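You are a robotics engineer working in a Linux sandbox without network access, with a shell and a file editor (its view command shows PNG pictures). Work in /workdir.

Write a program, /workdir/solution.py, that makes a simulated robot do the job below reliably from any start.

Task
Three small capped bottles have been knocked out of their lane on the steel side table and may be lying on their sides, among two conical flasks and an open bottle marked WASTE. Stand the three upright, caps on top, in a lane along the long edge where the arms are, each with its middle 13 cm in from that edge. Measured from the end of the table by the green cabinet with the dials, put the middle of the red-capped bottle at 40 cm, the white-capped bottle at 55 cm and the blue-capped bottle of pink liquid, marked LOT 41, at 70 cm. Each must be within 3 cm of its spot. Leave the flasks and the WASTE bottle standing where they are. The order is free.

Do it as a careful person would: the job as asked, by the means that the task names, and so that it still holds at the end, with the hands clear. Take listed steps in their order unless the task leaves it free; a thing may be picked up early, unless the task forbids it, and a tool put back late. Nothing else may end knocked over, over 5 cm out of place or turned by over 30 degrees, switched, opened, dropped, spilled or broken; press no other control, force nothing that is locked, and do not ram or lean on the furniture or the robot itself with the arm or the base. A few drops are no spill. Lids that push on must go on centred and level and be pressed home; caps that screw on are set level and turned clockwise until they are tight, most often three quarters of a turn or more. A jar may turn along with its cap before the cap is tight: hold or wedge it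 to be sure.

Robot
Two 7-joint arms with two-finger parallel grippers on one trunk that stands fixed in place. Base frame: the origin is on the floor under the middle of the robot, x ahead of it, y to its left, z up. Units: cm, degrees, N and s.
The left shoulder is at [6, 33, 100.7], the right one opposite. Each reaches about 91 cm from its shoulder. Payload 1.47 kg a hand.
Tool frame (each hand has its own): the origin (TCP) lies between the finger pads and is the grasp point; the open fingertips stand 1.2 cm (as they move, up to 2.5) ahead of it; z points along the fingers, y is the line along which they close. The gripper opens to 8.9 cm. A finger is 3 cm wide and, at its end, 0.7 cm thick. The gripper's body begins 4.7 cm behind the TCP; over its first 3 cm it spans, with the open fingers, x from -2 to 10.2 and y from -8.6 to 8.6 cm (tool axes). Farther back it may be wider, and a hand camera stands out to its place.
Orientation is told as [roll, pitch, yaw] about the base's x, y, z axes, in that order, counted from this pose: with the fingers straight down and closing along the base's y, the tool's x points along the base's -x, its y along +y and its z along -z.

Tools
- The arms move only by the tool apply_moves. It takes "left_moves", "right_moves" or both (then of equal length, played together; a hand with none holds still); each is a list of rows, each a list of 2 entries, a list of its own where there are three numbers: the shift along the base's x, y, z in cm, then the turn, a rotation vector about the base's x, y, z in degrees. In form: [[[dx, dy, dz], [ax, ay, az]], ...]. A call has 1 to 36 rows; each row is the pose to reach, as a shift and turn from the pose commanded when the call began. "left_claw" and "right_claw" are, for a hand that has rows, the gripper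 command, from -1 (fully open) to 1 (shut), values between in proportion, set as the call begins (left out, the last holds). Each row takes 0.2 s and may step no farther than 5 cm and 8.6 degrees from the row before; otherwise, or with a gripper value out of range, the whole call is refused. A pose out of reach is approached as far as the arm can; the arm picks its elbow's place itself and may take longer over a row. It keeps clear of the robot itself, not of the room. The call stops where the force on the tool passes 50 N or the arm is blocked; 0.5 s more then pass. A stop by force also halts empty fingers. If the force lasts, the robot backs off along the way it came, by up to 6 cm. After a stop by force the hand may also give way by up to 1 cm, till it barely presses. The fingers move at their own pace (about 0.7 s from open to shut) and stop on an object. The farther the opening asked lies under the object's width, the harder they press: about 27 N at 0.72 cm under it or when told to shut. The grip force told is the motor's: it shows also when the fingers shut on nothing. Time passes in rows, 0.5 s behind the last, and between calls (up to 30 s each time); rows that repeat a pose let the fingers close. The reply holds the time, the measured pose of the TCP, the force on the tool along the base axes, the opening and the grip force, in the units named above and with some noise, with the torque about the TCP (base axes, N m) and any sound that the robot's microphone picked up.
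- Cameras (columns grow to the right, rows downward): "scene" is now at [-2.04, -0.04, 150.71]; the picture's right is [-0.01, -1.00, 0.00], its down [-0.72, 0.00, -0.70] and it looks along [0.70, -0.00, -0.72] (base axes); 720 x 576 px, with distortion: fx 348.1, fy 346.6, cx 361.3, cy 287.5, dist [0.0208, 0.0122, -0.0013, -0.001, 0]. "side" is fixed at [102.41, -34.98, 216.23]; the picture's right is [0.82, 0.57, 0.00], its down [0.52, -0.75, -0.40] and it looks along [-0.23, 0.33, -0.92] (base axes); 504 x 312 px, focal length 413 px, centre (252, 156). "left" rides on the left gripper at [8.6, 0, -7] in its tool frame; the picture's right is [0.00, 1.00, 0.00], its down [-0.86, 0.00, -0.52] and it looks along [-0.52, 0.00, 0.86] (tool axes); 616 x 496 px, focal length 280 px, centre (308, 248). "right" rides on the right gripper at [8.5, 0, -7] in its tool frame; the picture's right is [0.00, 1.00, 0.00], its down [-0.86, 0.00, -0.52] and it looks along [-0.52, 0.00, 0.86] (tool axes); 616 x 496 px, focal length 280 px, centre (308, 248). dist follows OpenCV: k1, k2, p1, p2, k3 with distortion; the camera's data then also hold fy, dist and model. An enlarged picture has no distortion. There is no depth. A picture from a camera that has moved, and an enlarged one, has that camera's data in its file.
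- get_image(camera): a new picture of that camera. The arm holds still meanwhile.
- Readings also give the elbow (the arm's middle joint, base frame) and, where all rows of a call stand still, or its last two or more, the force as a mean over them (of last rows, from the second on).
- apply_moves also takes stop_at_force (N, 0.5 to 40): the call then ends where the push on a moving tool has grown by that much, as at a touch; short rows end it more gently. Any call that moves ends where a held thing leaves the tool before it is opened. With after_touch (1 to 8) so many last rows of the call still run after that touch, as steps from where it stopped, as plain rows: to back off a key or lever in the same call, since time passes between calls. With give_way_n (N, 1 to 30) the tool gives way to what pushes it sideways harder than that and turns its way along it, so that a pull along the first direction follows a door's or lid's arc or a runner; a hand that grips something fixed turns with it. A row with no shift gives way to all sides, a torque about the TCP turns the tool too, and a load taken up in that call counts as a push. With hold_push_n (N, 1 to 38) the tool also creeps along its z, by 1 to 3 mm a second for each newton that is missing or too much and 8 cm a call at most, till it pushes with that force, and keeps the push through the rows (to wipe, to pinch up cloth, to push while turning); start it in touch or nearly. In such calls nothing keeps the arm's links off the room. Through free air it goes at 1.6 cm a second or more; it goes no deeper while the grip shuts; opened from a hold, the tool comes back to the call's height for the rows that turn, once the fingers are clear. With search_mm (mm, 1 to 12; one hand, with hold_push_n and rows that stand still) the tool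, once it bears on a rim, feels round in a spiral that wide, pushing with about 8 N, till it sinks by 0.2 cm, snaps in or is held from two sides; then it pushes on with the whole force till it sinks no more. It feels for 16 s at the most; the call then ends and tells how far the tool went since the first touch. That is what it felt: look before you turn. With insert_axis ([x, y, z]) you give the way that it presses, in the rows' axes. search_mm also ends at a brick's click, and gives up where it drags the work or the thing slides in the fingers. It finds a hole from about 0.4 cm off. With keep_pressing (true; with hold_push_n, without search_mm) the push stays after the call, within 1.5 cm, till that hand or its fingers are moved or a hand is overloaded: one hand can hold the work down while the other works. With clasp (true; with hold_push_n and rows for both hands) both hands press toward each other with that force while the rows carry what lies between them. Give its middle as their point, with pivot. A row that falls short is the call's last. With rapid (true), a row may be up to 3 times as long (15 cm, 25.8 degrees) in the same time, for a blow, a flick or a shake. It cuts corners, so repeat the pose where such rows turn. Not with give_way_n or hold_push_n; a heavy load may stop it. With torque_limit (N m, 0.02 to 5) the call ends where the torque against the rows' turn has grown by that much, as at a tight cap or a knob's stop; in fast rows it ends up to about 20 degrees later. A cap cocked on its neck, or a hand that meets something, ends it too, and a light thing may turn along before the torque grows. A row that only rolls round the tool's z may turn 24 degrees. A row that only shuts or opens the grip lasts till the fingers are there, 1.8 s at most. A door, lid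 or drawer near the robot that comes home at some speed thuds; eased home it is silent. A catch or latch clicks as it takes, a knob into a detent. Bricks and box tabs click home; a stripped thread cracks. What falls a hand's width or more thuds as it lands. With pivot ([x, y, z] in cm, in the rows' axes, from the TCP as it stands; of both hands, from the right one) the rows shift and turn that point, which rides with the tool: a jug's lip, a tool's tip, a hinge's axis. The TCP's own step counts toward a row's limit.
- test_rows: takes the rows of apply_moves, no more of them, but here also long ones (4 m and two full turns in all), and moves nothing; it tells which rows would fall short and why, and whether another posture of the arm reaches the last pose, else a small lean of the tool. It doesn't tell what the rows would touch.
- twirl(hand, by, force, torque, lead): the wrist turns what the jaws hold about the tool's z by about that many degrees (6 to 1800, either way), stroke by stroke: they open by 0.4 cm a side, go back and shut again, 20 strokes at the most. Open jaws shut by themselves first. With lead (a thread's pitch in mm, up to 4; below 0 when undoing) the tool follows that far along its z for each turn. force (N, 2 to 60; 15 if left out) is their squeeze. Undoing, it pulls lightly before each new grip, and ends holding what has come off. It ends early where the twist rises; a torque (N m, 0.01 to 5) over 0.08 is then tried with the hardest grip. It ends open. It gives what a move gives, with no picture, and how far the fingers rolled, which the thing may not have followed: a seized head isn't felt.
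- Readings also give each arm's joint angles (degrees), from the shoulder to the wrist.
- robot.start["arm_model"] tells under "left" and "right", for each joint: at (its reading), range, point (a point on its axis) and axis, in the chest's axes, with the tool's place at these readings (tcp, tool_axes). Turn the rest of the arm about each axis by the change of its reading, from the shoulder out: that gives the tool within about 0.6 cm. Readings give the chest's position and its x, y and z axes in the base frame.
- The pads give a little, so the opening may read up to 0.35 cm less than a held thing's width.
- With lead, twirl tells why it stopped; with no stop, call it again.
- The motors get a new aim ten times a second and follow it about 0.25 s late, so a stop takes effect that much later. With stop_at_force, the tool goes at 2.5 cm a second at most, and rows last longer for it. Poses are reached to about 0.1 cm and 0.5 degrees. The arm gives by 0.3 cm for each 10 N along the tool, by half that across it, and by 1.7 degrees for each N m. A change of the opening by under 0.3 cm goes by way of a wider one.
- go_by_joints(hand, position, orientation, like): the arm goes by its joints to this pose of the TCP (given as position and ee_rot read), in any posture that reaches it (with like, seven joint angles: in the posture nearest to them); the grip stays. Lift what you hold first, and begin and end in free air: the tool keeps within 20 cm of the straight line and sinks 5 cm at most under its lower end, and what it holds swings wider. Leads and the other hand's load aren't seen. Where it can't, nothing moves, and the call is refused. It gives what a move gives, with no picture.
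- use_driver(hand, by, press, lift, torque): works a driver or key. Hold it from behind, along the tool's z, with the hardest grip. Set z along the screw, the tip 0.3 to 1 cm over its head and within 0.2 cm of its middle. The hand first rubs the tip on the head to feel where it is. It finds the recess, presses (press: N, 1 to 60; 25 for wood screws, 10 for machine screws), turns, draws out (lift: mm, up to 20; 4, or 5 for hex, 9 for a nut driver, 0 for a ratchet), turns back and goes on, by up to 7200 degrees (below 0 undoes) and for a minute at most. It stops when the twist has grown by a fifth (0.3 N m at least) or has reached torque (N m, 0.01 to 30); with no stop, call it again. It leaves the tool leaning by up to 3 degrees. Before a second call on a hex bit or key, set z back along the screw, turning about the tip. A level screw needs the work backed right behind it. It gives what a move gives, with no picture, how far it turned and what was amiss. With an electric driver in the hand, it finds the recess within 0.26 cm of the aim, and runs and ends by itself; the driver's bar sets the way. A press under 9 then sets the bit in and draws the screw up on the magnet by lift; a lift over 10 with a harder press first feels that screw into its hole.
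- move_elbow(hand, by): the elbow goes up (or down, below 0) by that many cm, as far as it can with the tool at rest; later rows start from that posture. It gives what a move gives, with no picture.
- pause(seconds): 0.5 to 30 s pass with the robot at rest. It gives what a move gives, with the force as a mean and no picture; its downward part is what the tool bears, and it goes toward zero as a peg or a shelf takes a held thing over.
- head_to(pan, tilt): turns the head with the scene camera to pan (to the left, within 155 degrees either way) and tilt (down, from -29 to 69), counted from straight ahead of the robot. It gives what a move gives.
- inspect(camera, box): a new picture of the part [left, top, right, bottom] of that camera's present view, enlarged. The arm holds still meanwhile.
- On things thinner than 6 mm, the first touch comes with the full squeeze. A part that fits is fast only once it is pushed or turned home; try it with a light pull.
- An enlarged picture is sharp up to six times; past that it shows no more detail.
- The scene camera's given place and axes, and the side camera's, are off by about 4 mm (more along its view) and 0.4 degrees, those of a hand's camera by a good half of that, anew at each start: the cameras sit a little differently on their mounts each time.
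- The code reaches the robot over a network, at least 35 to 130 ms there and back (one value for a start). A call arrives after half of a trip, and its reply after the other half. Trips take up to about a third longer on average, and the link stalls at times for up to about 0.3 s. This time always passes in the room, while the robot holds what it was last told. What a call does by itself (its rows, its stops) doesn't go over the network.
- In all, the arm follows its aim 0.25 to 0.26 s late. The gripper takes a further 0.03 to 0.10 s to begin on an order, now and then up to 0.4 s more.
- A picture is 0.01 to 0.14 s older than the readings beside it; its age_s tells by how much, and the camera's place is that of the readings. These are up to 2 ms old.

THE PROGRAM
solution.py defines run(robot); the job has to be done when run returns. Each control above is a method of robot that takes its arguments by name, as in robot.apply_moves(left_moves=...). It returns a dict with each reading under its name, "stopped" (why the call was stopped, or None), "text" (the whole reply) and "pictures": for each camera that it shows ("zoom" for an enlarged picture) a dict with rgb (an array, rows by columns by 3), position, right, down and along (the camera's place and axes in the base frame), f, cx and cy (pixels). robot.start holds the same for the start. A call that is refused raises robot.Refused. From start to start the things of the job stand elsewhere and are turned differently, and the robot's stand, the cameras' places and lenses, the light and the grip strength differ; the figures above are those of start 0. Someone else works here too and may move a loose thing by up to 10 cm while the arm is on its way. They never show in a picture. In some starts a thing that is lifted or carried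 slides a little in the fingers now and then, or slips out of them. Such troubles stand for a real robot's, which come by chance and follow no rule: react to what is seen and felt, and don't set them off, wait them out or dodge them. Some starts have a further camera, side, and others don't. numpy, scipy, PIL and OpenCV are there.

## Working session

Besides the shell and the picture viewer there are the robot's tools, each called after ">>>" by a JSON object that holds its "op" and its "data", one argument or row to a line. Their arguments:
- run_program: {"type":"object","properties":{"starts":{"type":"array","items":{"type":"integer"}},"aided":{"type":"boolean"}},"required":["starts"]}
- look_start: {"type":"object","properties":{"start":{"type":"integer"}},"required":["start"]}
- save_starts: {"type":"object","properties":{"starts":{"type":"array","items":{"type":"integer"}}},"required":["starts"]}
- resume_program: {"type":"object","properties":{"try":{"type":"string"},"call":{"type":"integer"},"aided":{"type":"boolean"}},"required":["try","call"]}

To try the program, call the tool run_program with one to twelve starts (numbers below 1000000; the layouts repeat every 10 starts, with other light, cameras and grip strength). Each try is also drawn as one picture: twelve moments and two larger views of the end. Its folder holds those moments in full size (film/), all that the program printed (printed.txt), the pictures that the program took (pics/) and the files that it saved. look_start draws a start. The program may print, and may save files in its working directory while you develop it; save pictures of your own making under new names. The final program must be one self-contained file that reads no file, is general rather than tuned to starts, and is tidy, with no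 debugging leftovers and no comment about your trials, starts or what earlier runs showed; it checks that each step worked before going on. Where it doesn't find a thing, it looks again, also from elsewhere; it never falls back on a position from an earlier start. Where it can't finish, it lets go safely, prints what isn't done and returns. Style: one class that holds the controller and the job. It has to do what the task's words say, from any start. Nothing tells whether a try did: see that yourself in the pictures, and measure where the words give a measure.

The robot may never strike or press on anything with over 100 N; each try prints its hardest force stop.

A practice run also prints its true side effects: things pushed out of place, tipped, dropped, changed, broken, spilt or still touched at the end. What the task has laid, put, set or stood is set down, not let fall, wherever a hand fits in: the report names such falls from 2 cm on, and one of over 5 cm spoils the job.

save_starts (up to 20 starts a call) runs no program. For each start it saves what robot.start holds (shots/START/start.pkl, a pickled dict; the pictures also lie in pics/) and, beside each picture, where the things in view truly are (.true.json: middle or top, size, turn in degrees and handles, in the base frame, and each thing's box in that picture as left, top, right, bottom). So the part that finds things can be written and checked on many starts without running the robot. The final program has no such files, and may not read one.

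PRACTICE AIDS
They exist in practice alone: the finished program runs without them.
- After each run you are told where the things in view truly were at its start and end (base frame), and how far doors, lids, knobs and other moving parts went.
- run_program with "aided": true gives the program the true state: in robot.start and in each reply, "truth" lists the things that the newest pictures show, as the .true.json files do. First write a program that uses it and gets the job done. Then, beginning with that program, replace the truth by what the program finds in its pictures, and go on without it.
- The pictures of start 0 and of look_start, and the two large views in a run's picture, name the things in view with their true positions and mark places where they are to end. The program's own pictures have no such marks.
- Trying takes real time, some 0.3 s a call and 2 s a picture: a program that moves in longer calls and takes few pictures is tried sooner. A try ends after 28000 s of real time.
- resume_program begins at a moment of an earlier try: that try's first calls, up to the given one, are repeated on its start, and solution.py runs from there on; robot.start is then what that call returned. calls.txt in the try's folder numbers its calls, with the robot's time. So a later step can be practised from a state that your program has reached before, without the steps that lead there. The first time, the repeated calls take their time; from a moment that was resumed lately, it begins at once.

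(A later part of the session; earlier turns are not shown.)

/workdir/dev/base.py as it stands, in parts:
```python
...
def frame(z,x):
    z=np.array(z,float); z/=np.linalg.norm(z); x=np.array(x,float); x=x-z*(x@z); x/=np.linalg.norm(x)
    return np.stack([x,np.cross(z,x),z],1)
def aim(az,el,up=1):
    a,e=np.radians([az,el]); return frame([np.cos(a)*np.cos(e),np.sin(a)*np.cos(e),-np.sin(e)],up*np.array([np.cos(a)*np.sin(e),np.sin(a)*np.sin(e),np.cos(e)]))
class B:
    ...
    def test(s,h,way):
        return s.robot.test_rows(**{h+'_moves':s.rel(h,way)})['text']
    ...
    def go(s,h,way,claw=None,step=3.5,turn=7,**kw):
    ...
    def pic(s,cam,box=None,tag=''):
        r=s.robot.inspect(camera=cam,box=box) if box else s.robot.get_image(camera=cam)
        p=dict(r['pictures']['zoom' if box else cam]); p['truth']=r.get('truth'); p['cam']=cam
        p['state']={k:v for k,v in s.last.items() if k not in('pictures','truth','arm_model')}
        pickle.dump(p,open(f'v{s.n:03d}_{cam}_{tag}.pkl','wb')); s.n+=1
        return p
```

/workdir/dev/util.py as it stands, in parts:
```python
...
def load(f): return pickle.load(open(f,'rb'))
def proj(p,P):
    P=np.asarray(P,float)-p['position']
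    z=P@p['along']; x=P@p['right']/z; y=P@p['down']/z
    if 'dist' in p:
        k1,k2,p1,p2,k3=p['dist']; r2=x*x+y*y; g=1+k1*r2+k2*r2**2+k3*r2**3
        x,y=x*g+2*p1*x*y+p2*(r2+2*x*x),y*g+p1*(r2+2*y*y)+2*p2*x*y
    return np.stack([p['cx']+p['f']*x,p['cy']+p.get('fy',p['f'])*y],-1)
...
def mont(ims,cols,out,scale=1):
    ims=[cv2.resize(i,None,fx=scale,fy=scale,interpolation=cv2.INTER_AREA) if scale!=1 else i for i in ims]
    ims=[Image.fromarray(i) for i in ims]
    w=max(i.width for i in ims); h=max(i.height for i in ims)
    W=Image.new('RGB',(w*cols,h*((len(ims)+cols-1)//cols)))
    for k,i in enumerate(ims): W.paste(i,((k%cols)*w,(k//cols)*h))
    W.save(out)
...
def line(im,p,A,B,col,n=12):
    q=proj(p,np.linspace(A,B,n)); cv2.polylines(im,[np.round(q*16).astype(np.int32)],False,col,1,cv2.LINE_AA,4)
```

View /tmp/a.png

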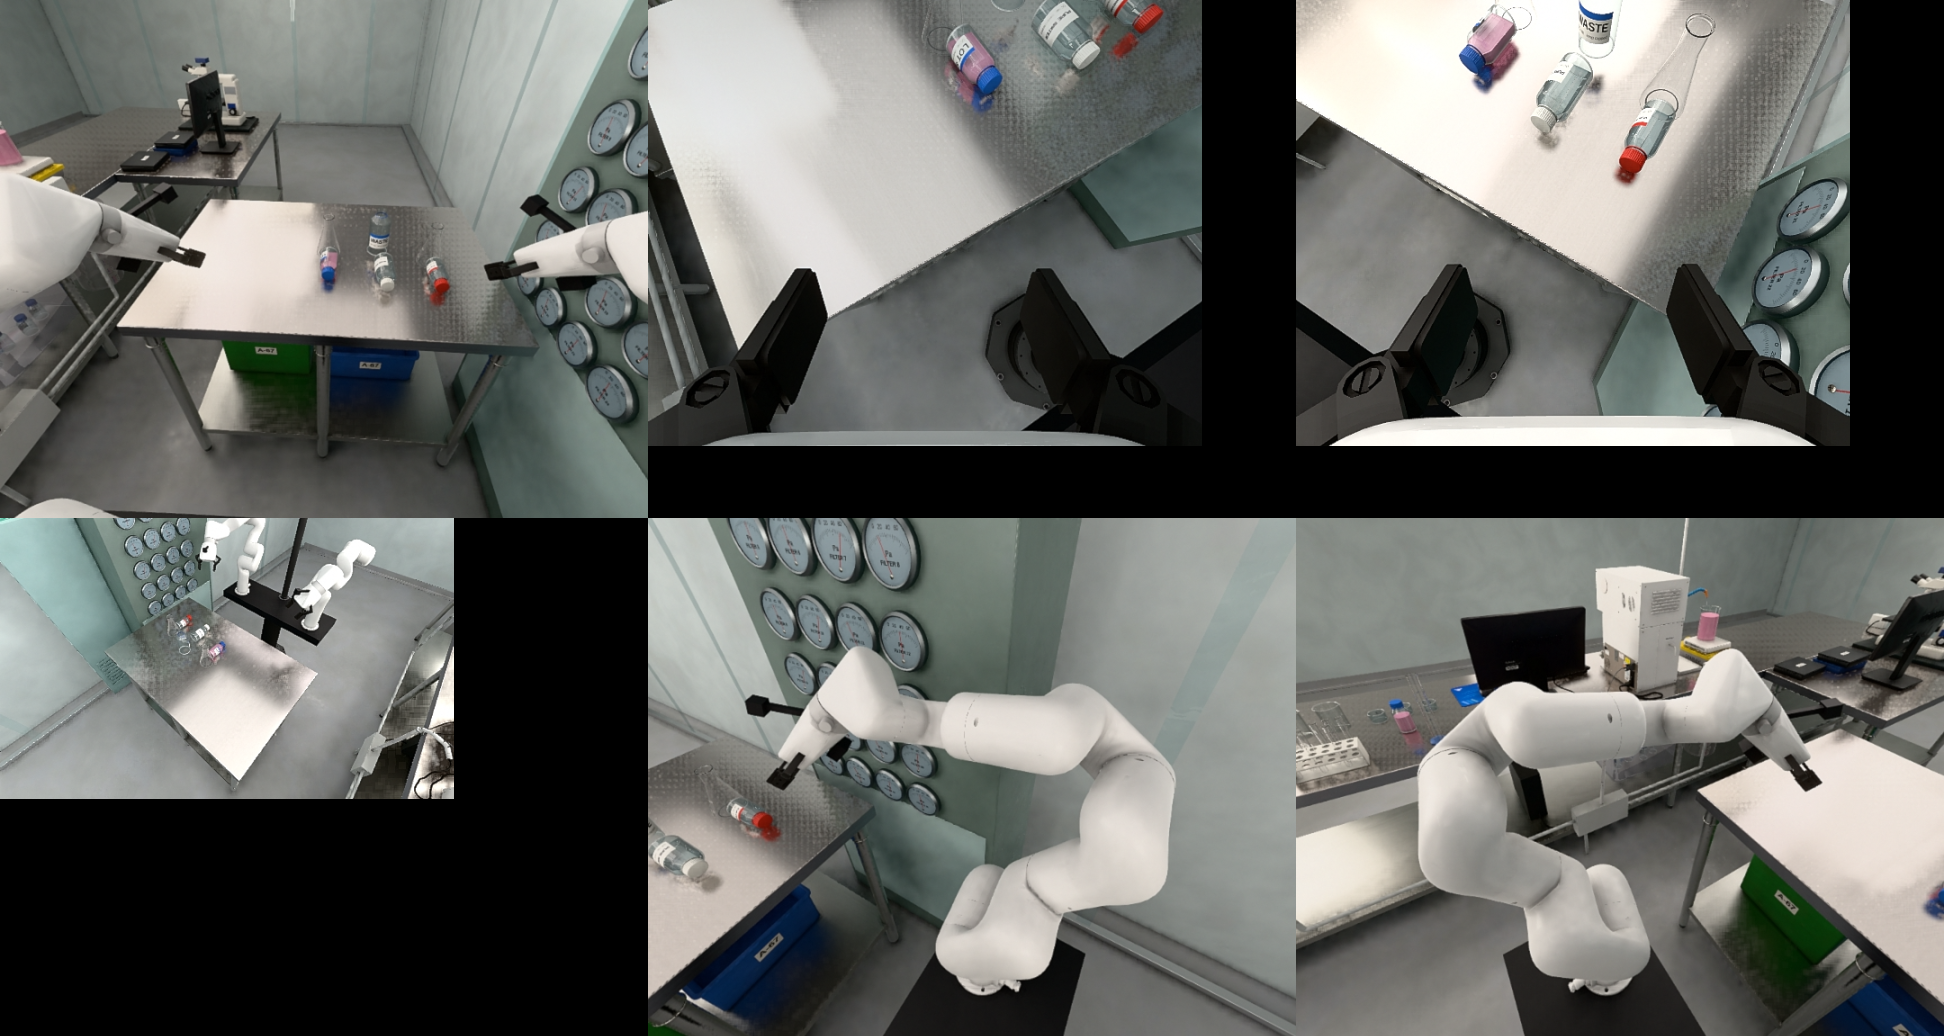

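View /tmp/b.png

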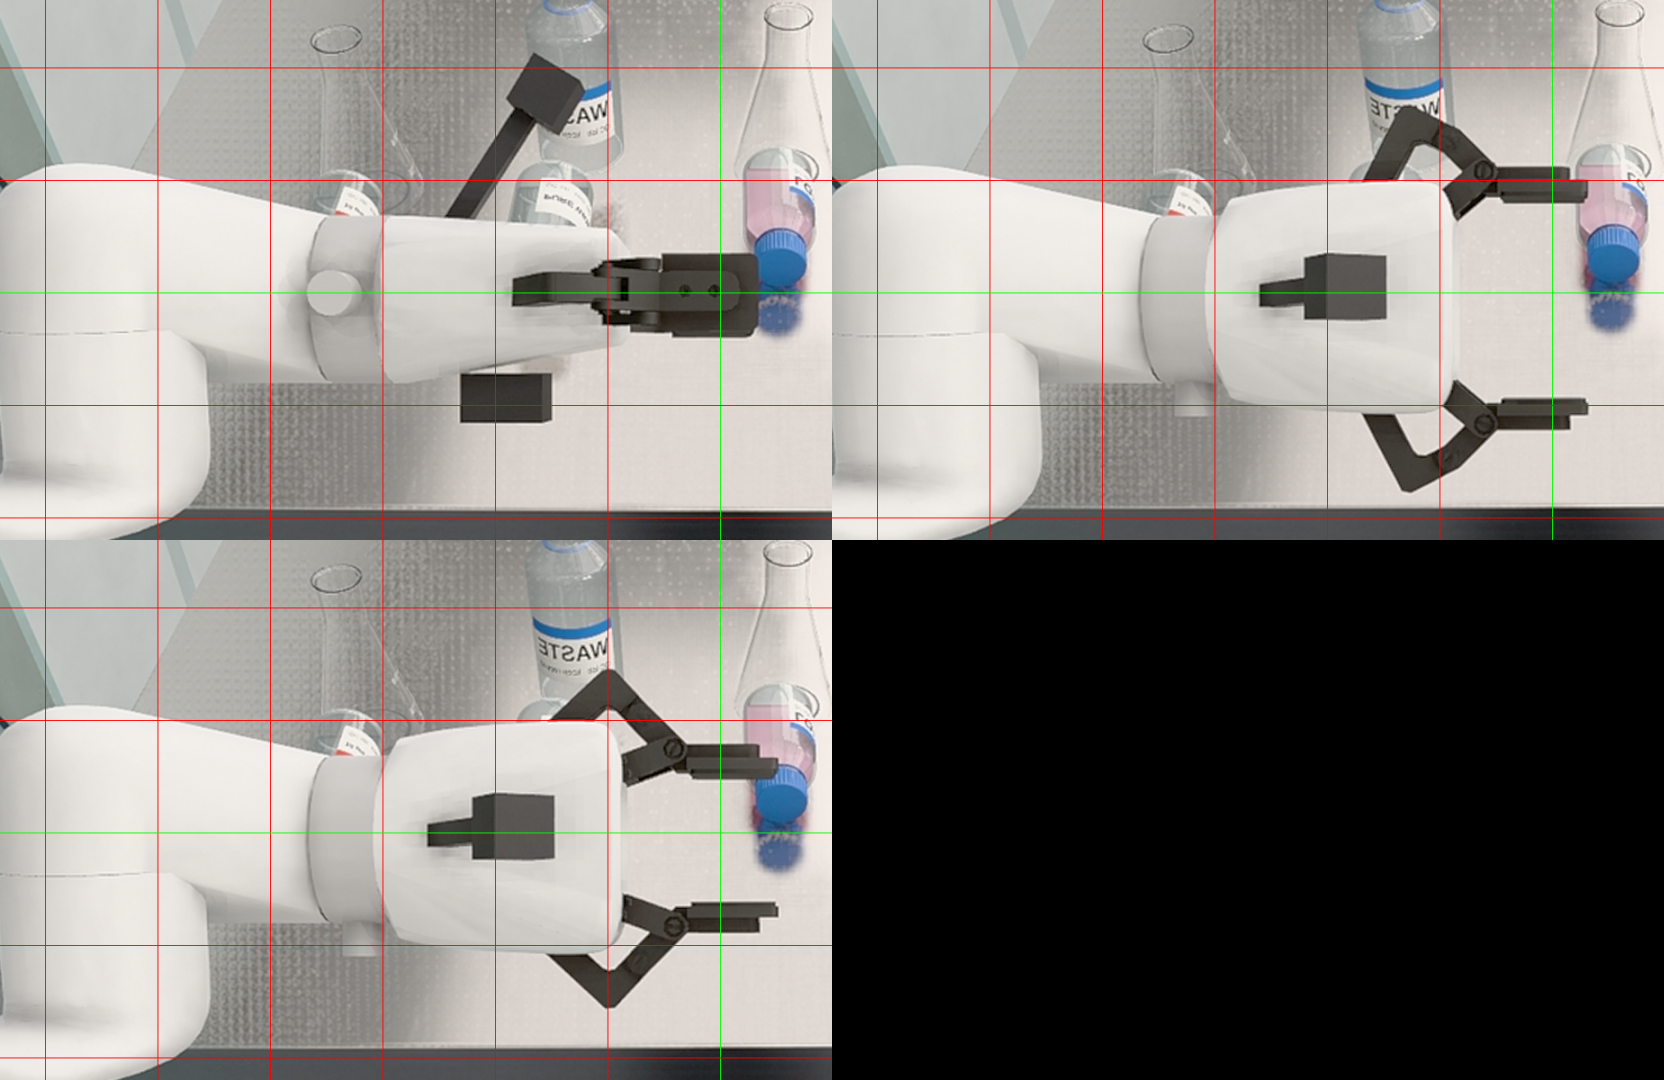

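```bash
cd /workdir; python3 - <<'EOF'
import sys,json; sys.path.insert(0,'dev')
from util import *
def lp(f):
    p={k:(np.array(v) if isinstance(v,list) else v) for k,v in json.load(open(f+'.json')).items()}; p['rgb']=np.array(Image.open(f+'.png').convert('RGB')); return p
small=[(0,2.5),(0.4,2.8),(7.7,2.8),(8.4,2.5),(9.3,1.7),(9.7,1.7),(9.7,1.95),(11.6,1.95)]
big=[(0,2.8),(0.4,3.1),(9.0,3.1),(9.8,2.75),(10.8,1.7),(11.25,1.7),(11.25,1.95),(13.15,1.95)]
flask=[(0,3.7),(0.7,4.2),(11,1.6),(14.2,1.6),(14.5,1.75)]
waste=[(0,3.3),(0.4,3.6),(12,3.6),(13,3.1),(14.2,1.7),(16.3,1.6)]
things=[(small,[63.1+5.65,-17.6,87.8],[-1,0,0]),(big,[62.9+6.4,-1.6,88.1],[-1,0,0]),(small,[66.4+5.65,16.5,87.8],[-1,0,0]),(flask,[72.9,-17,85],[0,0,1]),(flask,[76.2,17,85],[0,0,1]),(waste,[78.5,-.1,85],[0,0,1])]
ims=[]
for f in('001_zoom','005_zoom'):
    p=lp('runs/002_start0/pics/'+f); S=1.6
    im=cv2.resize(p['rgb'],None,fx=S,fy=S,interpolation=cv2.INTER_CUBIC)
    for pr,b,u in things:
        u=np.array(u,float); e=np.array([0,1.,0]); g=np.cross(u,e); a=np.linspace(0,2*np.pi,40)[:,None]
        for h,r in pr:
            q=proj(p,b+h*u+r*(np.cos(a)*e+np.sin(a)*g))*S-0.5
            for x in q: cv2.circle(im,tuple(np.round(x).astype(int)),0,(0,255,0),1)
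    ims.append(im)
mont([ims[0][60:800,100:1100],ims[1][:740,330:]],2,'/tmp/a.png')
ims=[]
for k in (0,2,4):
    p=load(sorted(glob.glob('runs/003_start5/v*.pkl'))[k]); im=p['rgb'].copy()
    c=[[52,-51,85],[52,61,85],[128,61,85],[128,-51,85]]
    for i in range(4): line(im,p,c[i],c[(i+1)%4],(255,0,0))
    if k!=2:
      for y,col in((-60,(0,255,0)),(-70,(0,0,255)),(-80,(255,255,0))): line(im,p,[40,y,0],[140,y,0],col)
    ims.append(im)
mont(ims,3,'/tmp/b.png')
EOF
```

```text
(no output)
```

View /tmp/a.png

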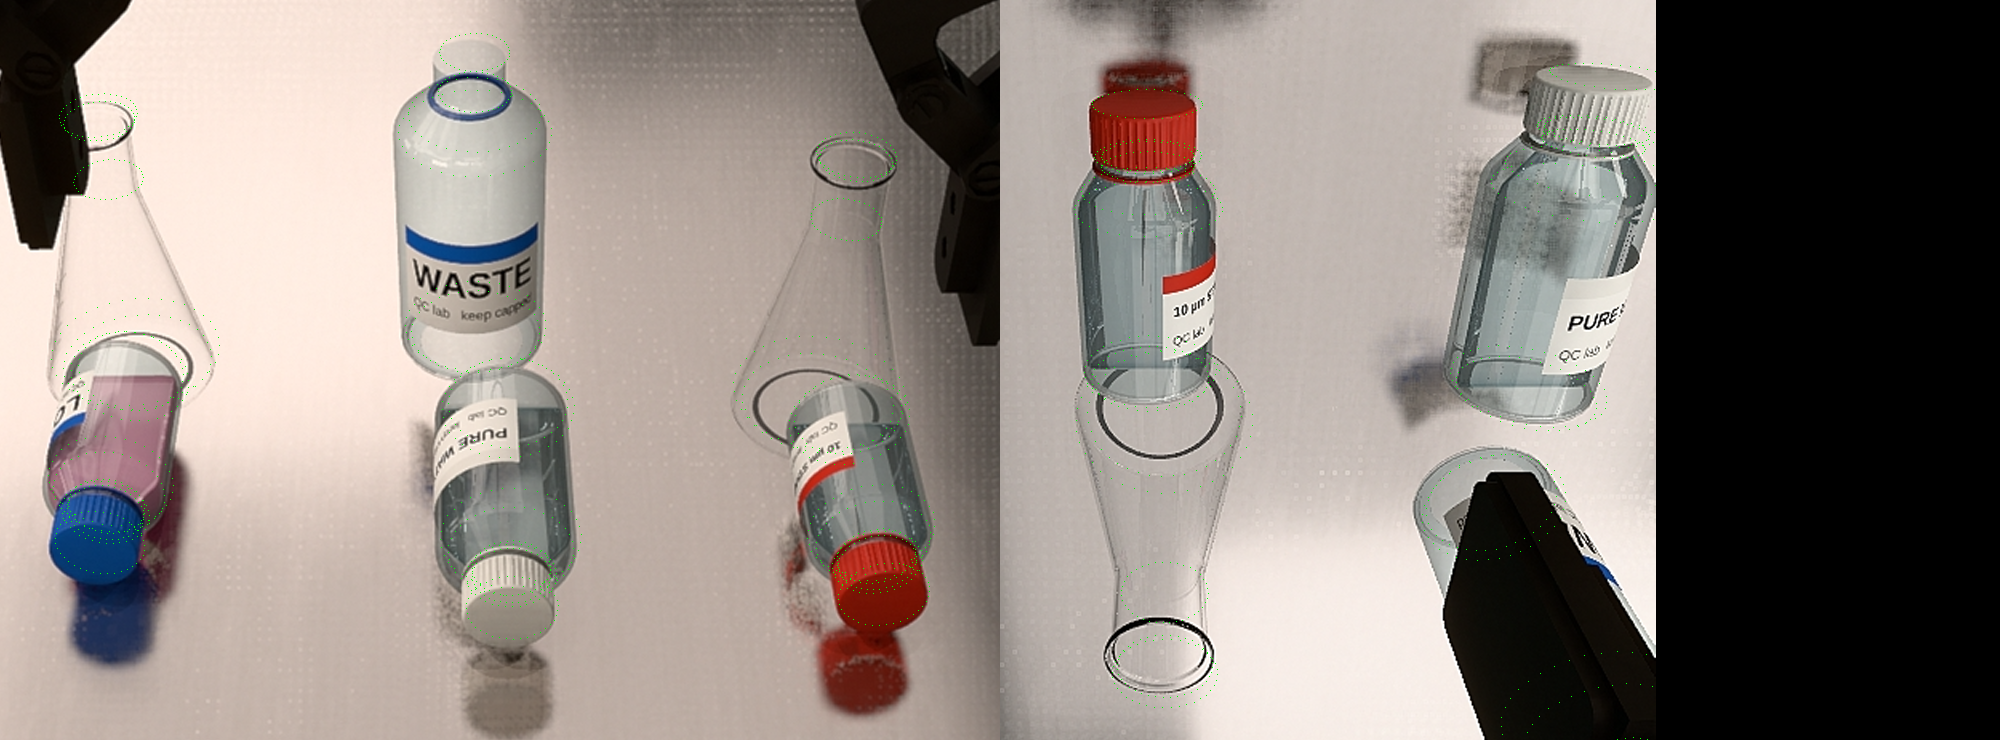

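View /tmp/b.png

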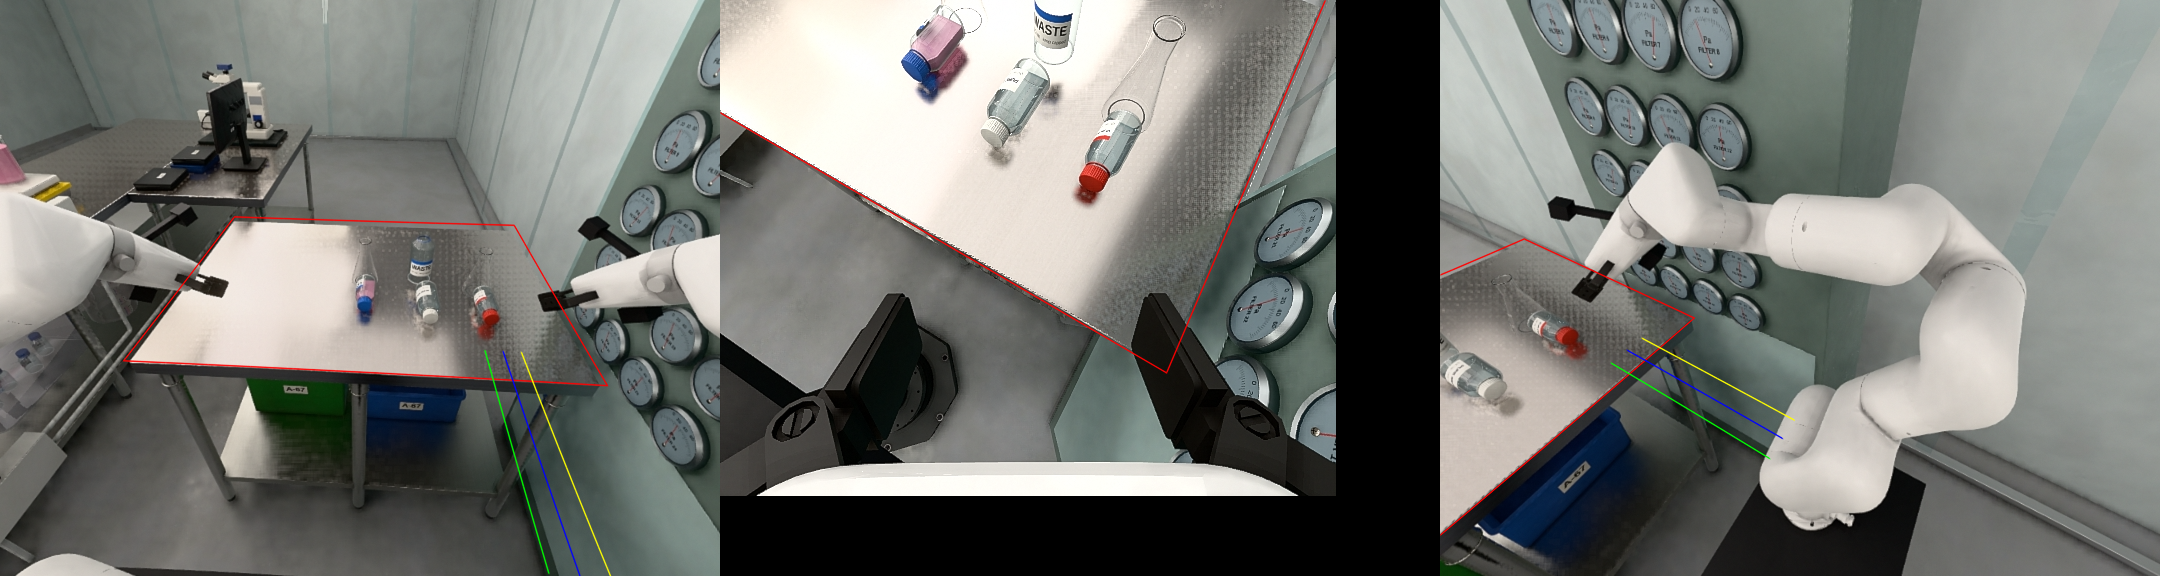

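```bash
cd /workdir; cp dev/base.py solution.py; cat >> solution.py <<'EOF'
def rot(ax,deg): return Rot.from_rotvec(np.array(ax,float)*deg,degrees=True).as_matrix()
def run(robot):
    b=B(robot); Z=np.array([0,0,1.])
    home={}
    for h,sg in(('right',-1),('left',1)):
        home[h]=(np.array([52,sg*30,108.]),aim(-sg*20,25))
        way=[([42,sg*25,120],frame([0.3,0,-1],[0,-sg,0])),home[h]]
        print(b.test(h,way))
        b.go(h,way)
    robot.head_to(pan=0,tilt=42)
    def survey():
        p=b.pic('scene',[190,190,530,400],'survey'); b.pic('left',tag='survey'); b.pic('right',tag='survey')
        return p['truth']
    b.pic('scene',tag='table')
    T=survey(); top=[t for t in T if t['name']=='side table top'][0]['top']
    names=['standard bottle','pure water bottle','sample bottle']
    goal={n:np.array([top[0]-38+13,top[1]-56+40+15*i,85.]) for i,n in enumerate(names)}
    get=lambda T,n:[t for t in T if t['name']==n][0]
    if get(T,names[1])['centre'][1]<goal[names[1]][1]: names=names[::-1]
    for n in names:
        t=get(T,n); print(n,t)
        c=np.array(t['centre']); L=t['size'][2]; r=t['size'][0]/2
        h='right' if c[1]<0 else 'left'; sg=1 if h=='left' else -1
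        R=aim(0,45); s=L-4.7
        g=c+np.array([L/2-s,0,0])-0.9*R[:,2]
        way=[(g-9*R[:,2]+5*Z,R)]
        print(b.test(h,way+[(g,R)]))
        b.go(h,way)
        t2=get(b.pic(h,tag='pre')['truth'],n); print('   now',t2)
        c=np.array(t2['centre']); g=c+np.array([L/2-s,0,0])-0.9*R[:,2]
        b.go(h,[(g-7*R[:,2],R),(g,R)],step=1.5)
        t2=get(b.pic(h,tag='at')['truth'],n); print('   now',t2)
        b.go(h,[(g,R)]*2,claw=1)
        G=goal[n]; az=np.degrees(np.arctan2(G[1]-sg*33,G[0]-6))-sg*15
        R1=aim(az,45,-1)
        base_t=R.T@(c+[L/2,0,0]-g); u_t=R.T@[-1,0,0]
        rv=Rot.from_matrix(R1@R.T).as_rotvec()
        p1=G-R1@base_t
        way=[(g+[-1,0,1.2],R)]
        pa=np.array([min(g[0]-2,p1[0]),g[1],0])
        for k in np.linspace(0,1,26):
            Rk=Rot.from_rotvec(rv*k).as_matrix()@R; p=pa+(p1-pa)*k
            uz=(Rk@u_t)[2]; low=(Rk@base_t)[2]-r*np.sqrt(max(0,1-uz*uz)); p[2]=85+1.2-low
            way.append((p,Rk))
        print(b.test(h,way))
        ok=b.go(h,way,step=2,turn=8.5)
        T=b.pic('scene',[190,190,530,400],'held')['truth']; b.pic('left',tag='held'); b.pic('right',tag='held'); print('   held',[t for t in T if t['name']==n])
        if ok:
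            b.go(h,[(p1-1.0*Z,R1)],step=0.3,stop_at_force=4)
            print('   expected z',p1[2])
        b.go(h,[b.cmd[h]]*2,claw=-1)
        p,Rk=b.cmd[h]
        b.go(h,[(p-8*Rk[:,2]+2*Z,Rk)],step=2)
        b.pic(h,tag='after')
        q=p-10*Rk[:,2]+10*Z
        way=[(q,Rk),((q+home[h][0])/2,Rot.from_rotvec(rv*.5).as_matrix()@R),home[h]]
        print(b.test(h,way))
        b.go(h,way)
        T=survey(); print('   END',get(T,n),G)
EOF
```

```text
(no output)
```

>>> {"op": "run_program", "data": {
  "starts": [0,5],
  "aided": true
}}

```text
start 0: the program ran to its end; ended at 86 s after 69 calls; force stops 0; side effects: none; picture: runs/004_start0/film.png
truly, at the start (base frame, cm): pure water bottle middle [62.9, -1.6, 88.1], turned 91.0 degrees; side table top top [85.0, 0.0, 85.0], turned 180.0 degrees; sample bottle middle [66.4, 16.5, 87.8], turned 90.0 degrees; standard bottle middle [63.1, -17.6, 87.8], turned 90.0 degrees; bottle cap middle [58.1, -17.6, 87.8], turned 90.0 degrees; bottle cap middle [57.1, -1.6, 88.1], turned 91.0 degrees; bottle cap middle [61.4, 16.5, 87.8], turned 90.0 degrees
truly, at the end (base frame, cm): pure water bottle middle [60.1, -0.9, 91.4], turned 3.0 degrees; side table top top [85.0, 0.0, 85.0], turned 180.0 degrees; sample bottle middle [60.1, 14.0, 90.6], turned -49.0 degrees; standard bottle middle [59.9, -16.1, 90.6], turned 18.0 degrees; bottle cap middle [59.9, -16.1, 95.7], turned 18.0 degrees; bottle cap middle [60.1, 14.0, 95.7], turned -49.0 degrees; conical flask middle [72.9, -17.0, 92.2], turned 180.0 degrees; bottle cap middle [60.1, -0.9, 97.2], turned 3.0 degrees; conical flask middle [76.2, 17.0, 92.2], turned 180.0 degrees; waste bottle middle [78.5, -0.1, 93.1], turned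 -88.0 degrees
] [-0.1, 44.9, -179.9] F [-0.2, 0.4, 0.3] M [-0.01, 0.03, -0.01] w 8.89 0.0 J [-47.9, -29.6, 71.6, 142.1, 43.8, 9.0, -9.5] E [0.83, -19.83, 126.81] None []
   now {'name': 'standard bottle', 'centre': [63.1, -17.6, 87.8], 'size': [5.6, 5.6, 11.3], 'yaw': 90.0, 'tilt': 90, 'foot_top_z': [84.4, 91.2]}
  t 67.5 right [61.48, -17.58, 88.44] [0.2, 45.0, -179.8] F [-0.5, -0.4, 0.2] M [-0.04, 0.01, -0.01] w 8.89 0.1 J [-114.5, -21.9, 137.4, 136.0, 27.2, -14.1, 1.5] E [15.21, -21.28, 126.26] None []
   now {'name': 'standard bottle', 'centre': [63.1, -17.6, 87.8], 'size': [5.6, 5.6, 11.3], 'yaw': 90.0, 'tilt': 90, 'foot_top_z': [84.4, 91.2]}
  t 69.0 right [61.43, -17.63, 88.31] [0.2, 45.0, -179.7] F [0.4, 0.8, 0.3] M [0.0, -0.08, 0.03] w 5.41 26.6 J [-115.1, -21.8, 138.0, 136.3, 26.8, -14.6, 1.7] E [15.45, -21.31, 126.56] None []
every row is in reach
  t 75.0 right [59.44, -16.38, 93.43] [-0.1, -45.3, 32.8] F [-0.1, 0.3, -1.9] M [0.0, 0.05, 0.01] w 5.41 26.3 J [-87.7, -15.3, 104.5, 129.9, 93.0, 21.3, 86.7] E [10.49, -23.88, 128.65] None []
   held [{'name': 'standard bottle', 'centre': [59.9, -16.1, 91.8], 'size': [5.6, 5.6, 11.3], 'yaw': 18.0, 'tilt': 0, 'foot_top_z': [86.1, 97.4]}]
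  t 76.9 right [59.43, -16.41, 92.32] [-0.2, -45.4, 33.0] F [-0.5, -0.4, 0.1] M [0.02, 0.02, 0.01] w 5.41 27.3 J [-90.0, -17.8, 106.2, 129.9, 97.1, 23.2, 83.7] E [10.96, -22.48, 128.15] stopped in row 6 (right hand): the force on the tool changed by as much as was asked; the commanded pose now lies on the row's line, as far along as the tool got ["stopped in row 6 (right hand): the force on the tool changed by as much as was asked; the commanded pose now lies on the row's line, as far along as the tool got"]
   expected z 92.2363961030679
  t 78.1 right [59.43, -16.41, 92.32] [-0.2, -45.3, 33.0] F [0.4, -0.3, 0.8] M [-0.01, 0.03, 0.01] w 8.84 0.1 J [-90.0, -17.8, 106.2, 129.9, 97.0, 23.2, 83.8] E [10.96, -22.48, 128.15] None []
  t 79.6 right [54.6, -19.43, 99.96] [0.0, -44.9, 32.6] F [0.5, 0.0, 0.8] M [-0.01, 0.02, 0.06] w 8.84 0.0 J [-48.3, -27.6, 57.8, 139.1, 80.9, 35.0, 100.2] E [1.71, -21.85, 127.98] None []
every row is in reach
  t 86.1 right [51.98, -29.89, 108.1] [-0.8, 65.5, -160.7] F [0.2, 0.2, 0.3] M [-0.01, -0.01, 0.03] w 8.84 0.1 J [9.4, -31.6, -2.4, 148.3, 97.0, 11.2, -103.3] E [-4.82, -35.16, 128.58] None []
   END {'name': 'standard bottle', 'centre': [59.9, -16.1, 90.6], 'size': [5.6, 5.6, 11.3], 'yaw': 18.0, 'tilt': 0, 'foot_top_z': [85.0, 96.3]} [ 60. -16.  85.]

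start 5: the program ran to its end; ended at 91 s after 69 calls; force stops 0; side effects: none; picture: runs/004_start5/film.png
truly, at the start (base frame, cm): pure water bottle middle [75.3, -14.0, 88.1], turned 91.0 degrees; side table top top [90.0, 5.0, 85.0], turned -180.0 degrees; sample bottle middle [78.8, 3.8, 87.7], turned 88.0 degrees; standard bottle middle [75.5, -30.2, 87.8], turned 90.0 degrees
truly, at the end (base frame, cm): pure water bottle middle [65.0, 4.1, 91.4], turned 8.0 degrees; side table top top [90.0, 5.0, 85.0], turned -180.0 degrees; sample bottle middle [79.4, 3.6, 87.8], turned 90.0 degrees; standard bottle middle [65.1, -11.0, 90.6], turned 20.0 degrees; bottle cap middle [65.1, -11.0, 95.7], turned 20.0 degrees; bottle cap middle [65.0, 4.1, 97.2], turned 8.0 degrees; conical flask middle [85.3, -29.6, 92.2], turned 180.0 degrees; bottle cap middle [74.3, 3.6, 87.8], turned 90.0 degrees
.3 right [67.52, -30.39, 99.76] [0.4, 44.9, -179.9] F [0.2, 0.1, -0.2] M [-0.04, 0.0, -0.02] w 8.89 0.1 J [12.0, 6.1, -10.6, 126.2, -9.9, 3.0, 11.6] E [14.33, -32.08, 129.4] None []
   now {'name': 'standard bottle', 'centre': [75.5, -30.2, 87.8], 'size': [5.6, 5.6, 11.3], 'yaw': 90.0, 'tilt': 90, 'foot_top_z': [84.4, 91.2]}
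  t 70.9 right [73.93, -30.34, 88.49] [0.4, 45.0, -179.9] F [0.3, -0.1, -0.4] M [-0.01, 0.01, 0.0] w 8.89 0.0 J [7.9, 29.3, -8.8, 114.4, -16.8, -8.8, 19.8] E [24.79, -30.95, 123.56] None []
   now {'name': 'standard bottle', 'centre': [75.5, -30.2, 87.8], 'size': [5.6, 5.6, 11.3], 'yaw': 90.0, 'tilt': 90, 'foot_top_z': [84.4, 91.2]}
  t 72.3 right [73.9, -30.32, 88.45] [0.4, 44.9, -179.8] F [0.2, -0.9, 0.5] M [-0.02, 0.03, -0.02] w 5.38 28.0 J [8.0, 29.3, -8.8, 114.5, -16.8, -8.8, 19.8] E [24.79, -30.95, 123.56] None []
every row is in reach
  t 79.1 right [64.49, -11.46, 93.35] [0.2, -45.2, 35.7] F [0.8, 0.4, -2.5] M [-0.01, 0.0, 0.05] w 5.38 28.0 J [26.8, 14.7, -3.7, 118.2, 75.2, 10.0, 96.8] E [17.24, -27.83, 127.89] None []
   held [{'name': 'standard bottle', 'centre': [65.1, -11.0, 91.7], 'size': [5.6, 5.6, 11.3], 'yaw': 20.0, 'tilt': 0, 'foot_top_z': [86.0, 97.4]}]
  t 81.2 right [64.56, -11.41, 92.28] [0.1, -45.6, 35.8] F [0.8, -0.5, 0.4] M [0.03, 0.03, -0.02] w 5.38 28.1 J [25.7, 16.1, -2.4, 117.3, 80.5, 9.6, 91.3] E [18.04, -27.46, 127.34] stopped in row 7 (right hand): the force on the tool changed by as much as was asked; the commanded pose now lies on the row's line, as far along as the tool got ["stopped in row 7 (right hand): the force on the tool changed by as much as was asked; the commanded pose now lies on the row's line, as far along as the tool got"]
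   expected z 92.2363961030679
  t 82.5 right [64.49, -11.47, 92.28] [0.6, -45.2, 35.5] F [0.6, -0.5, -0.3] M [0.0, 0.04, 0.0] w 8.85 0.0 J [25.9, 16.0, -2.8, 117.6, 78.9, 10.0, 93.1] E [18.01, -27.29, 127.26] None []
  t 84.1 right [59.91, -14.7, 99.8] [0.5, -45.1, 35.5] F [0.1, 0.1, 0.4] M [0.01, -0.04, 0.01] w 8.85 0.2 J [26.9, -1.6, -6.9, 129.8, 55.4, 13.7, 114.2] E [10.29, -31.51, 130.06] None []
every row is in reach
  t 90.7 right [51.9, -30.1, 107.94] [-0.3, 65.3, -160.1] F [0.5, 0.1, 0.1] M [-0.02, -0.01, 0.0] w 8.85 0.1 J [39.4, -37.6, -49.0, 157.5, -41.8, -10.8, 6.7] E [-3.26, -45.75, 125.97] None []
   END {'name': 'standard bottle', 'centre': [65.1, -11.0, 90.6], 'size': [5.6, 5.6, 11.3], 'yaw': 20.0, 'tilt': 0, 'foot_top_z': [85.0, 96.3]} [ 65. -11.  85.]
```

```bash
cd /workdir; head -22 runs/004_start5/printed.txt | cut -c1-300; echo; grep -E "^  t" runs/004_start0/printed.txt | sed -E 's/ M \[[^]]*\]//' | cut -c1-200 | head -20
```

```text
every row is in reach
  t 6.0 right [52.05, -30.06, 107.93] [-0.2, 64.8, -160.2] F [0.0, -0.3, 0.6] M [0.01, -0.01, 0.02] w 8.87 0.1 J [44.8, -40.0, -33.3, 156.7, 44.1, -10.1, -63.2] E [-3.1, -46.23, 126.17] None []
every row is in reach
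  t 12.0 left [52.06, 29.88, 107.97] [0.6, 64.9, 160.6] F [-0.1, -0.4, 0.7] M [0.02, 0.0, 0.05] w 8.89 0.0 J [44.0, -40.0, -34.4, 158.0, 34.1, -10.2, -54.3] E [-3.03, 46.03, 125.68] None []
sample bottle {'name': 'sample bottle', 'centre': [78.8, 3.8, 87.7], 'size': [5.6, 5.6, 11.3], 'yaw': 88.0, 'tilt': 91, 'foot_top_z': [84.2, 91.2]}
every row is in reach
  t 16.8 left [70.85, 3.92, 99.66] [-0.1, 45.2, 179.8] F [0.8, 0.0, -0.2] M [-0.04, -0.01, -0.01] w 8.89 0.0 J [21.2, 61.6, 52.4, 34.8, 100.2, -65.6, -125.6] E [29.72, 19.14, 111.93] None []
   now {'name': 'sample bottle', 'centre': [78.8, 3.8, 87.7], 'size': [5.6, 5.6, 11.3], 'yaw': 88.0, 'tilt': 91, 'foot_top_z': [84.2, 91.2]}
  t 18.8 left [73.56, 3.84, 91.82] [0.3, 45.2, -179.9] F [-0.9, 0.5, -1.0] M [0.01, 0.0, 0.01] w 8.89 0.1 J [22.5, 71.7, 54.7, 28.8, 93.8, -60.6, -124.9] E [30.77, 18.15, 106.86] None []
   now {'name': 'sample bottle', 'centre': [78.8, 3.8, 87.7], 'size': [5.6, 5.6, 11.3], 'yaw': 88.0, 'tilt': 91, 'foot_top_z': [84.2, 91.2]}
  t 20.6 left [73.55, 3.84, 91.92] [0.4, 45.3, -179.8] F [-0.8, -0.3, 2.6] M [-0.02, 0.04, -0.04] w 0.01 23.4 J [22.5, 71.6, 54.7, 28.9, 93.8, -60.6, -124.9] E [30.96, 17.78, 107.18] None []
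every row is in reach
  t 28.3 left [60.67, 19.33, 96.8] [0.4, -44.8, -28.4] F [-0.1, -0.1, -0.7] M [0.0, -0.02, 0.0] w 0.01 22.6 J [-50.4, 27.1, 78.4, 110.1, 131.6, -23.9, 25.3] E [19.06, 40.5, 126.28] None []
   held [{'name': 'sample bottle', 'centre': [79.4, 3.6, 87.8], 'size': [5.6, 5.6, 11.3], 'yaw': 90.0, 'tilt': 90, 'foot_top_z': [84.5, 91.1]}]
  t 31.4 left [60.73, 19.43, 94.62] [0.4, -44.8, -28.4] F [0.7, -0.4, 0.4] M [-0.03, -0.04, 0.0] w 0.01 22.3 J [-47.8, 25.8, 73.8, 112.6, 130.1, -19.7, 27.6] E [19.41, 40.26, 126.26] None []
   expected z 92.2363961030679
  t 33.0 left [60.71, 19.44, 94.62] [0.5, -44.8, -28.4] F [-0.5, -0.7, 0.5] M [-0.02, 0.02, 0.01] w 8.91 0.2 J [-47.8, 25.8, 73.8, 112.6, 130.1, -19.7, 27.6] E [19.28, 40.02, 126.5] None []
  t 34.5 left [55.83, 22.04, 102.49] [0.5, -44.9, -28.5] F [0.4, 0.3, -0.9] M [0.0, 0.0, 0.03] w 8.91 0.0 J [-76.1, 28.2, 104.3, 114.1, 138.2, -31.6, 18.3] E [13.88, 44.36, 127.16] None []
every row is in reach
  t 41.1 left [48.26, 30.13, 111.44] [0.0, 65.4, 160.0] F [0.1, -0.2, 0.6] M [0.01, 0.03, 0.02] w 8.91 0.1 J [-91.4, 70.5, 139.5, 144.6, 89.2, -55.8, -120.2] E [8.78, 59.56, 114.32] None []
   END {'name': 'sample bottle', 'centre': [79.4, 3.6, 87.8], 'size': [5.6, 5.6, 11.3], 'yaw': 90.0, 'tilt': 90, 'foot_top_z': [84.5, 91.1]} [65. 19. 85.]
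pure water bottle {'name': 'pure water bottle', 'centre': [75.3, -14.0, 88.1], 'size': [6.2, 6.2, 12.8], 'yaw': 91.0, 'tilt': 90, 'foot_top_z': [83.7, 92.4]}

  t 6.0 right [52.0, -30.05, 107.94] [-0.4, 64.9, -160.3] F [-0.4, 0.0, 0.1] w 8.86 0.1 J [41.4, -40.0, -39.0, 160.0, 7.0, -10.0, -32.6] E [-3.72, -46.03, 125.86] None []
  t 12.0 left [51.97, 29.97, 108.06] [0.2, 64.8, 160.2] F [-0.7, 0.2, 0.1] w 8.88 0.2 J [42.3, -40.1, -35.7, 159.1, 22.7, -9.8, -44.9] E [-3.5, 45.56, 125.9] None []
  t 15.2 left [58.49, 16.46, 99.74] [0.3, 44.9, -179.6] F [0.1, 0.0, -0.1] w 8.88 0.0 J [-56.7, -21.2, 77.2, 137.8, 17.2, 5.7, 11.3] E [4.94, 22.05, 128.42] None []
  t 17.8 left [64.82, 16.38, 88.35] [0.1, 45.0, -179.8] F [-0.1, -0.9, 0.1] w 8.88 0.1 J [-118.7, -26.6, 137.0, 129.6, 9.3, -11.0, 18.5] E [17.08, 20.29, 125.42] None []
  t 19.2 left [64.81, 16.43, 88.33] [0.1, 45.1, -179.8] F [-0.7, -0.3, -0.7] w 5.4 26.9 J [-118.9, -26.6, 137.1, 129.8, 9.3, -11.3, 18.5] E [17.08, 20.29, 125.42] None []
  t 25.6 left [59.51, 14.35, 93.48] [0.3, -44.8, -34.6] F [-0.3, 0.5, -2.1] w 5.4 26.4 J [-96.4, -11.8, 116.5, 128.5, 88.8, 17.0, 88.9] E [11.64, 25.37, 128.78] None []
  t 27.7 left [59.54, 14.35, 92.25] [-0.4, -45.4, -34.2] F [-0.8, 0.0, 0.2] w 5.4 27.1 J [-97.9, -14.5, 117.2, 128.2, 95.2, 19.4, 83.9] E [12.13, 23.95, 128.73] stopped in row 7 (left hand): the force
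  t 29.0 left [59.54, 14.34, 92.26] [0.2, -45.1, -34.6] F [0.0, -0.5, 0.5] w 8.83 0.1 J [-97.7, -14.6, 117.2, 128.2, 94.6, 19.1, 84.5] E [11.76, 24.05, 128.52] None []
  t 30.6 left [54.72, 17.71, 100.0] [0.2, -44.9, -34.3] F [0.3, 0.4, -1.2] w 8.83 0.0 J [-126.2, 16.5, 144.9, 144.6, 28.3, 6.7, 134.9] E [5.92, 38.02, 129.82] None []
  t 37.0 left [51.92, 30.0, 107.96] [-0.4, 65.6, 159.2] F [-0.1, -0.9, 0.2] w 8.83 0.0 J [-141.4, 33.6, 126.9, 151.3, -74.1, -13.4, 36.5] E [-1.89, 44.95, 126.87] None []
  t 40.4 right [54.16, -1.71, 100.02] [0.0, 44.9, 179.8] F [0.0, 0.5, -0.1] w 8.86 0.0 J [-55.7, -37.8, 89.1, 127.3, 23.8, 18.4, 25.7] E [0.42, -14.97, 124.04] None []
  t 43.0 right [60.48, -1.64, 88.83] [0.0, 44.9, 179.8] F [-0.5, 0.5, -0.3] w 8.86 0.1 J [-87.8, -41.5, 120.7, 120.7, 27.2, 3.0, 24.4] E [9.57, -11.19, 120.71] None []
  t 45.1 right [60.51, -1.62, 88.83] [-0.1, 45.0, 179.7] F [1.5, 0.1, 2.6] w 6.04 26.2 J [-87.9, -41.5, 120.9, 120.7, 27.2, 2.8, 24.4] E [9.57, -11.19, 120.71] None []
  t 51.1 right [59.49, -1.44, 94.92] [0.1, -44.9, 45.4] F [-0.8, -0.7, -3.3] w 6.04 26.8 J [-89.8, -25.9, 115.0, 117.6, 88.4, 28.7, 97.2] E [10.63, -18.16, 125.9] None []
  t 53.2 right [59.57, -1.44, 93.85] [0.1, -44.9, 45.4] F [0.8, 0.0, -2.2] w 6.04 27.0 J [-91.9, -26.5, 117.4, 117.5, 90.7, 28.3, 94.9] E [11.31, -17.97, 125.85] stopped in row 6 (right hand): the for
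  t 54.5 right [59.57, -1.45, 93.85] [0.2, -44.9, 45.4] F [0.7, -0.2, 0.4] w 8.89 0.1 J [-91.9, -26.6, 117.4, 117.4, 90.7, 28.3, 95.0] E [11.31, -17.97, 125.85] None []
  t 56.2 right [55.57, -5.48, 101.5] [0.2, -44.9, 45.3] F [0.0, 0.4, 0.7] w 8.89 0.1 J [-45.7, -11.7, 72.2, 127.8, 66.0, 23.7, 110.2] E [6.51, -26.39, 129.65] None []
  t 62.7 right [51.91, -29.99, 107.99] [0.4, 64.8, -159.6] F [0.1, -0.2, 0.6] w 8.89 0.0 J [45.5, -39.7, -31.3, 154.6, 57.9, -10.1, -75.2] E [-2.69, -45.76, 125.96] None []
  t 64.9 right [55.19, -17.54, 99.7] [-0.1, 44.9, -179.9] F [-0.2, 0.4, 0.3] w 8.89 0.0 J [-47.9, -29.6, 71.6, 142.1, 43.8, 9.0, -9.5] E [0.83, -19.83, 126.81] None []
  t 67.5 right [61.48, -17.58, 88.44] [0.2, 45.0, -179.8] F [-0.5, -0.4, 0.2] w 8.89 0.1 J [-114.5, -21.9, 137.4, 136.0, 27.2, -14.1, 1.5] E [15.21, -21.28, 126.26] None []
```

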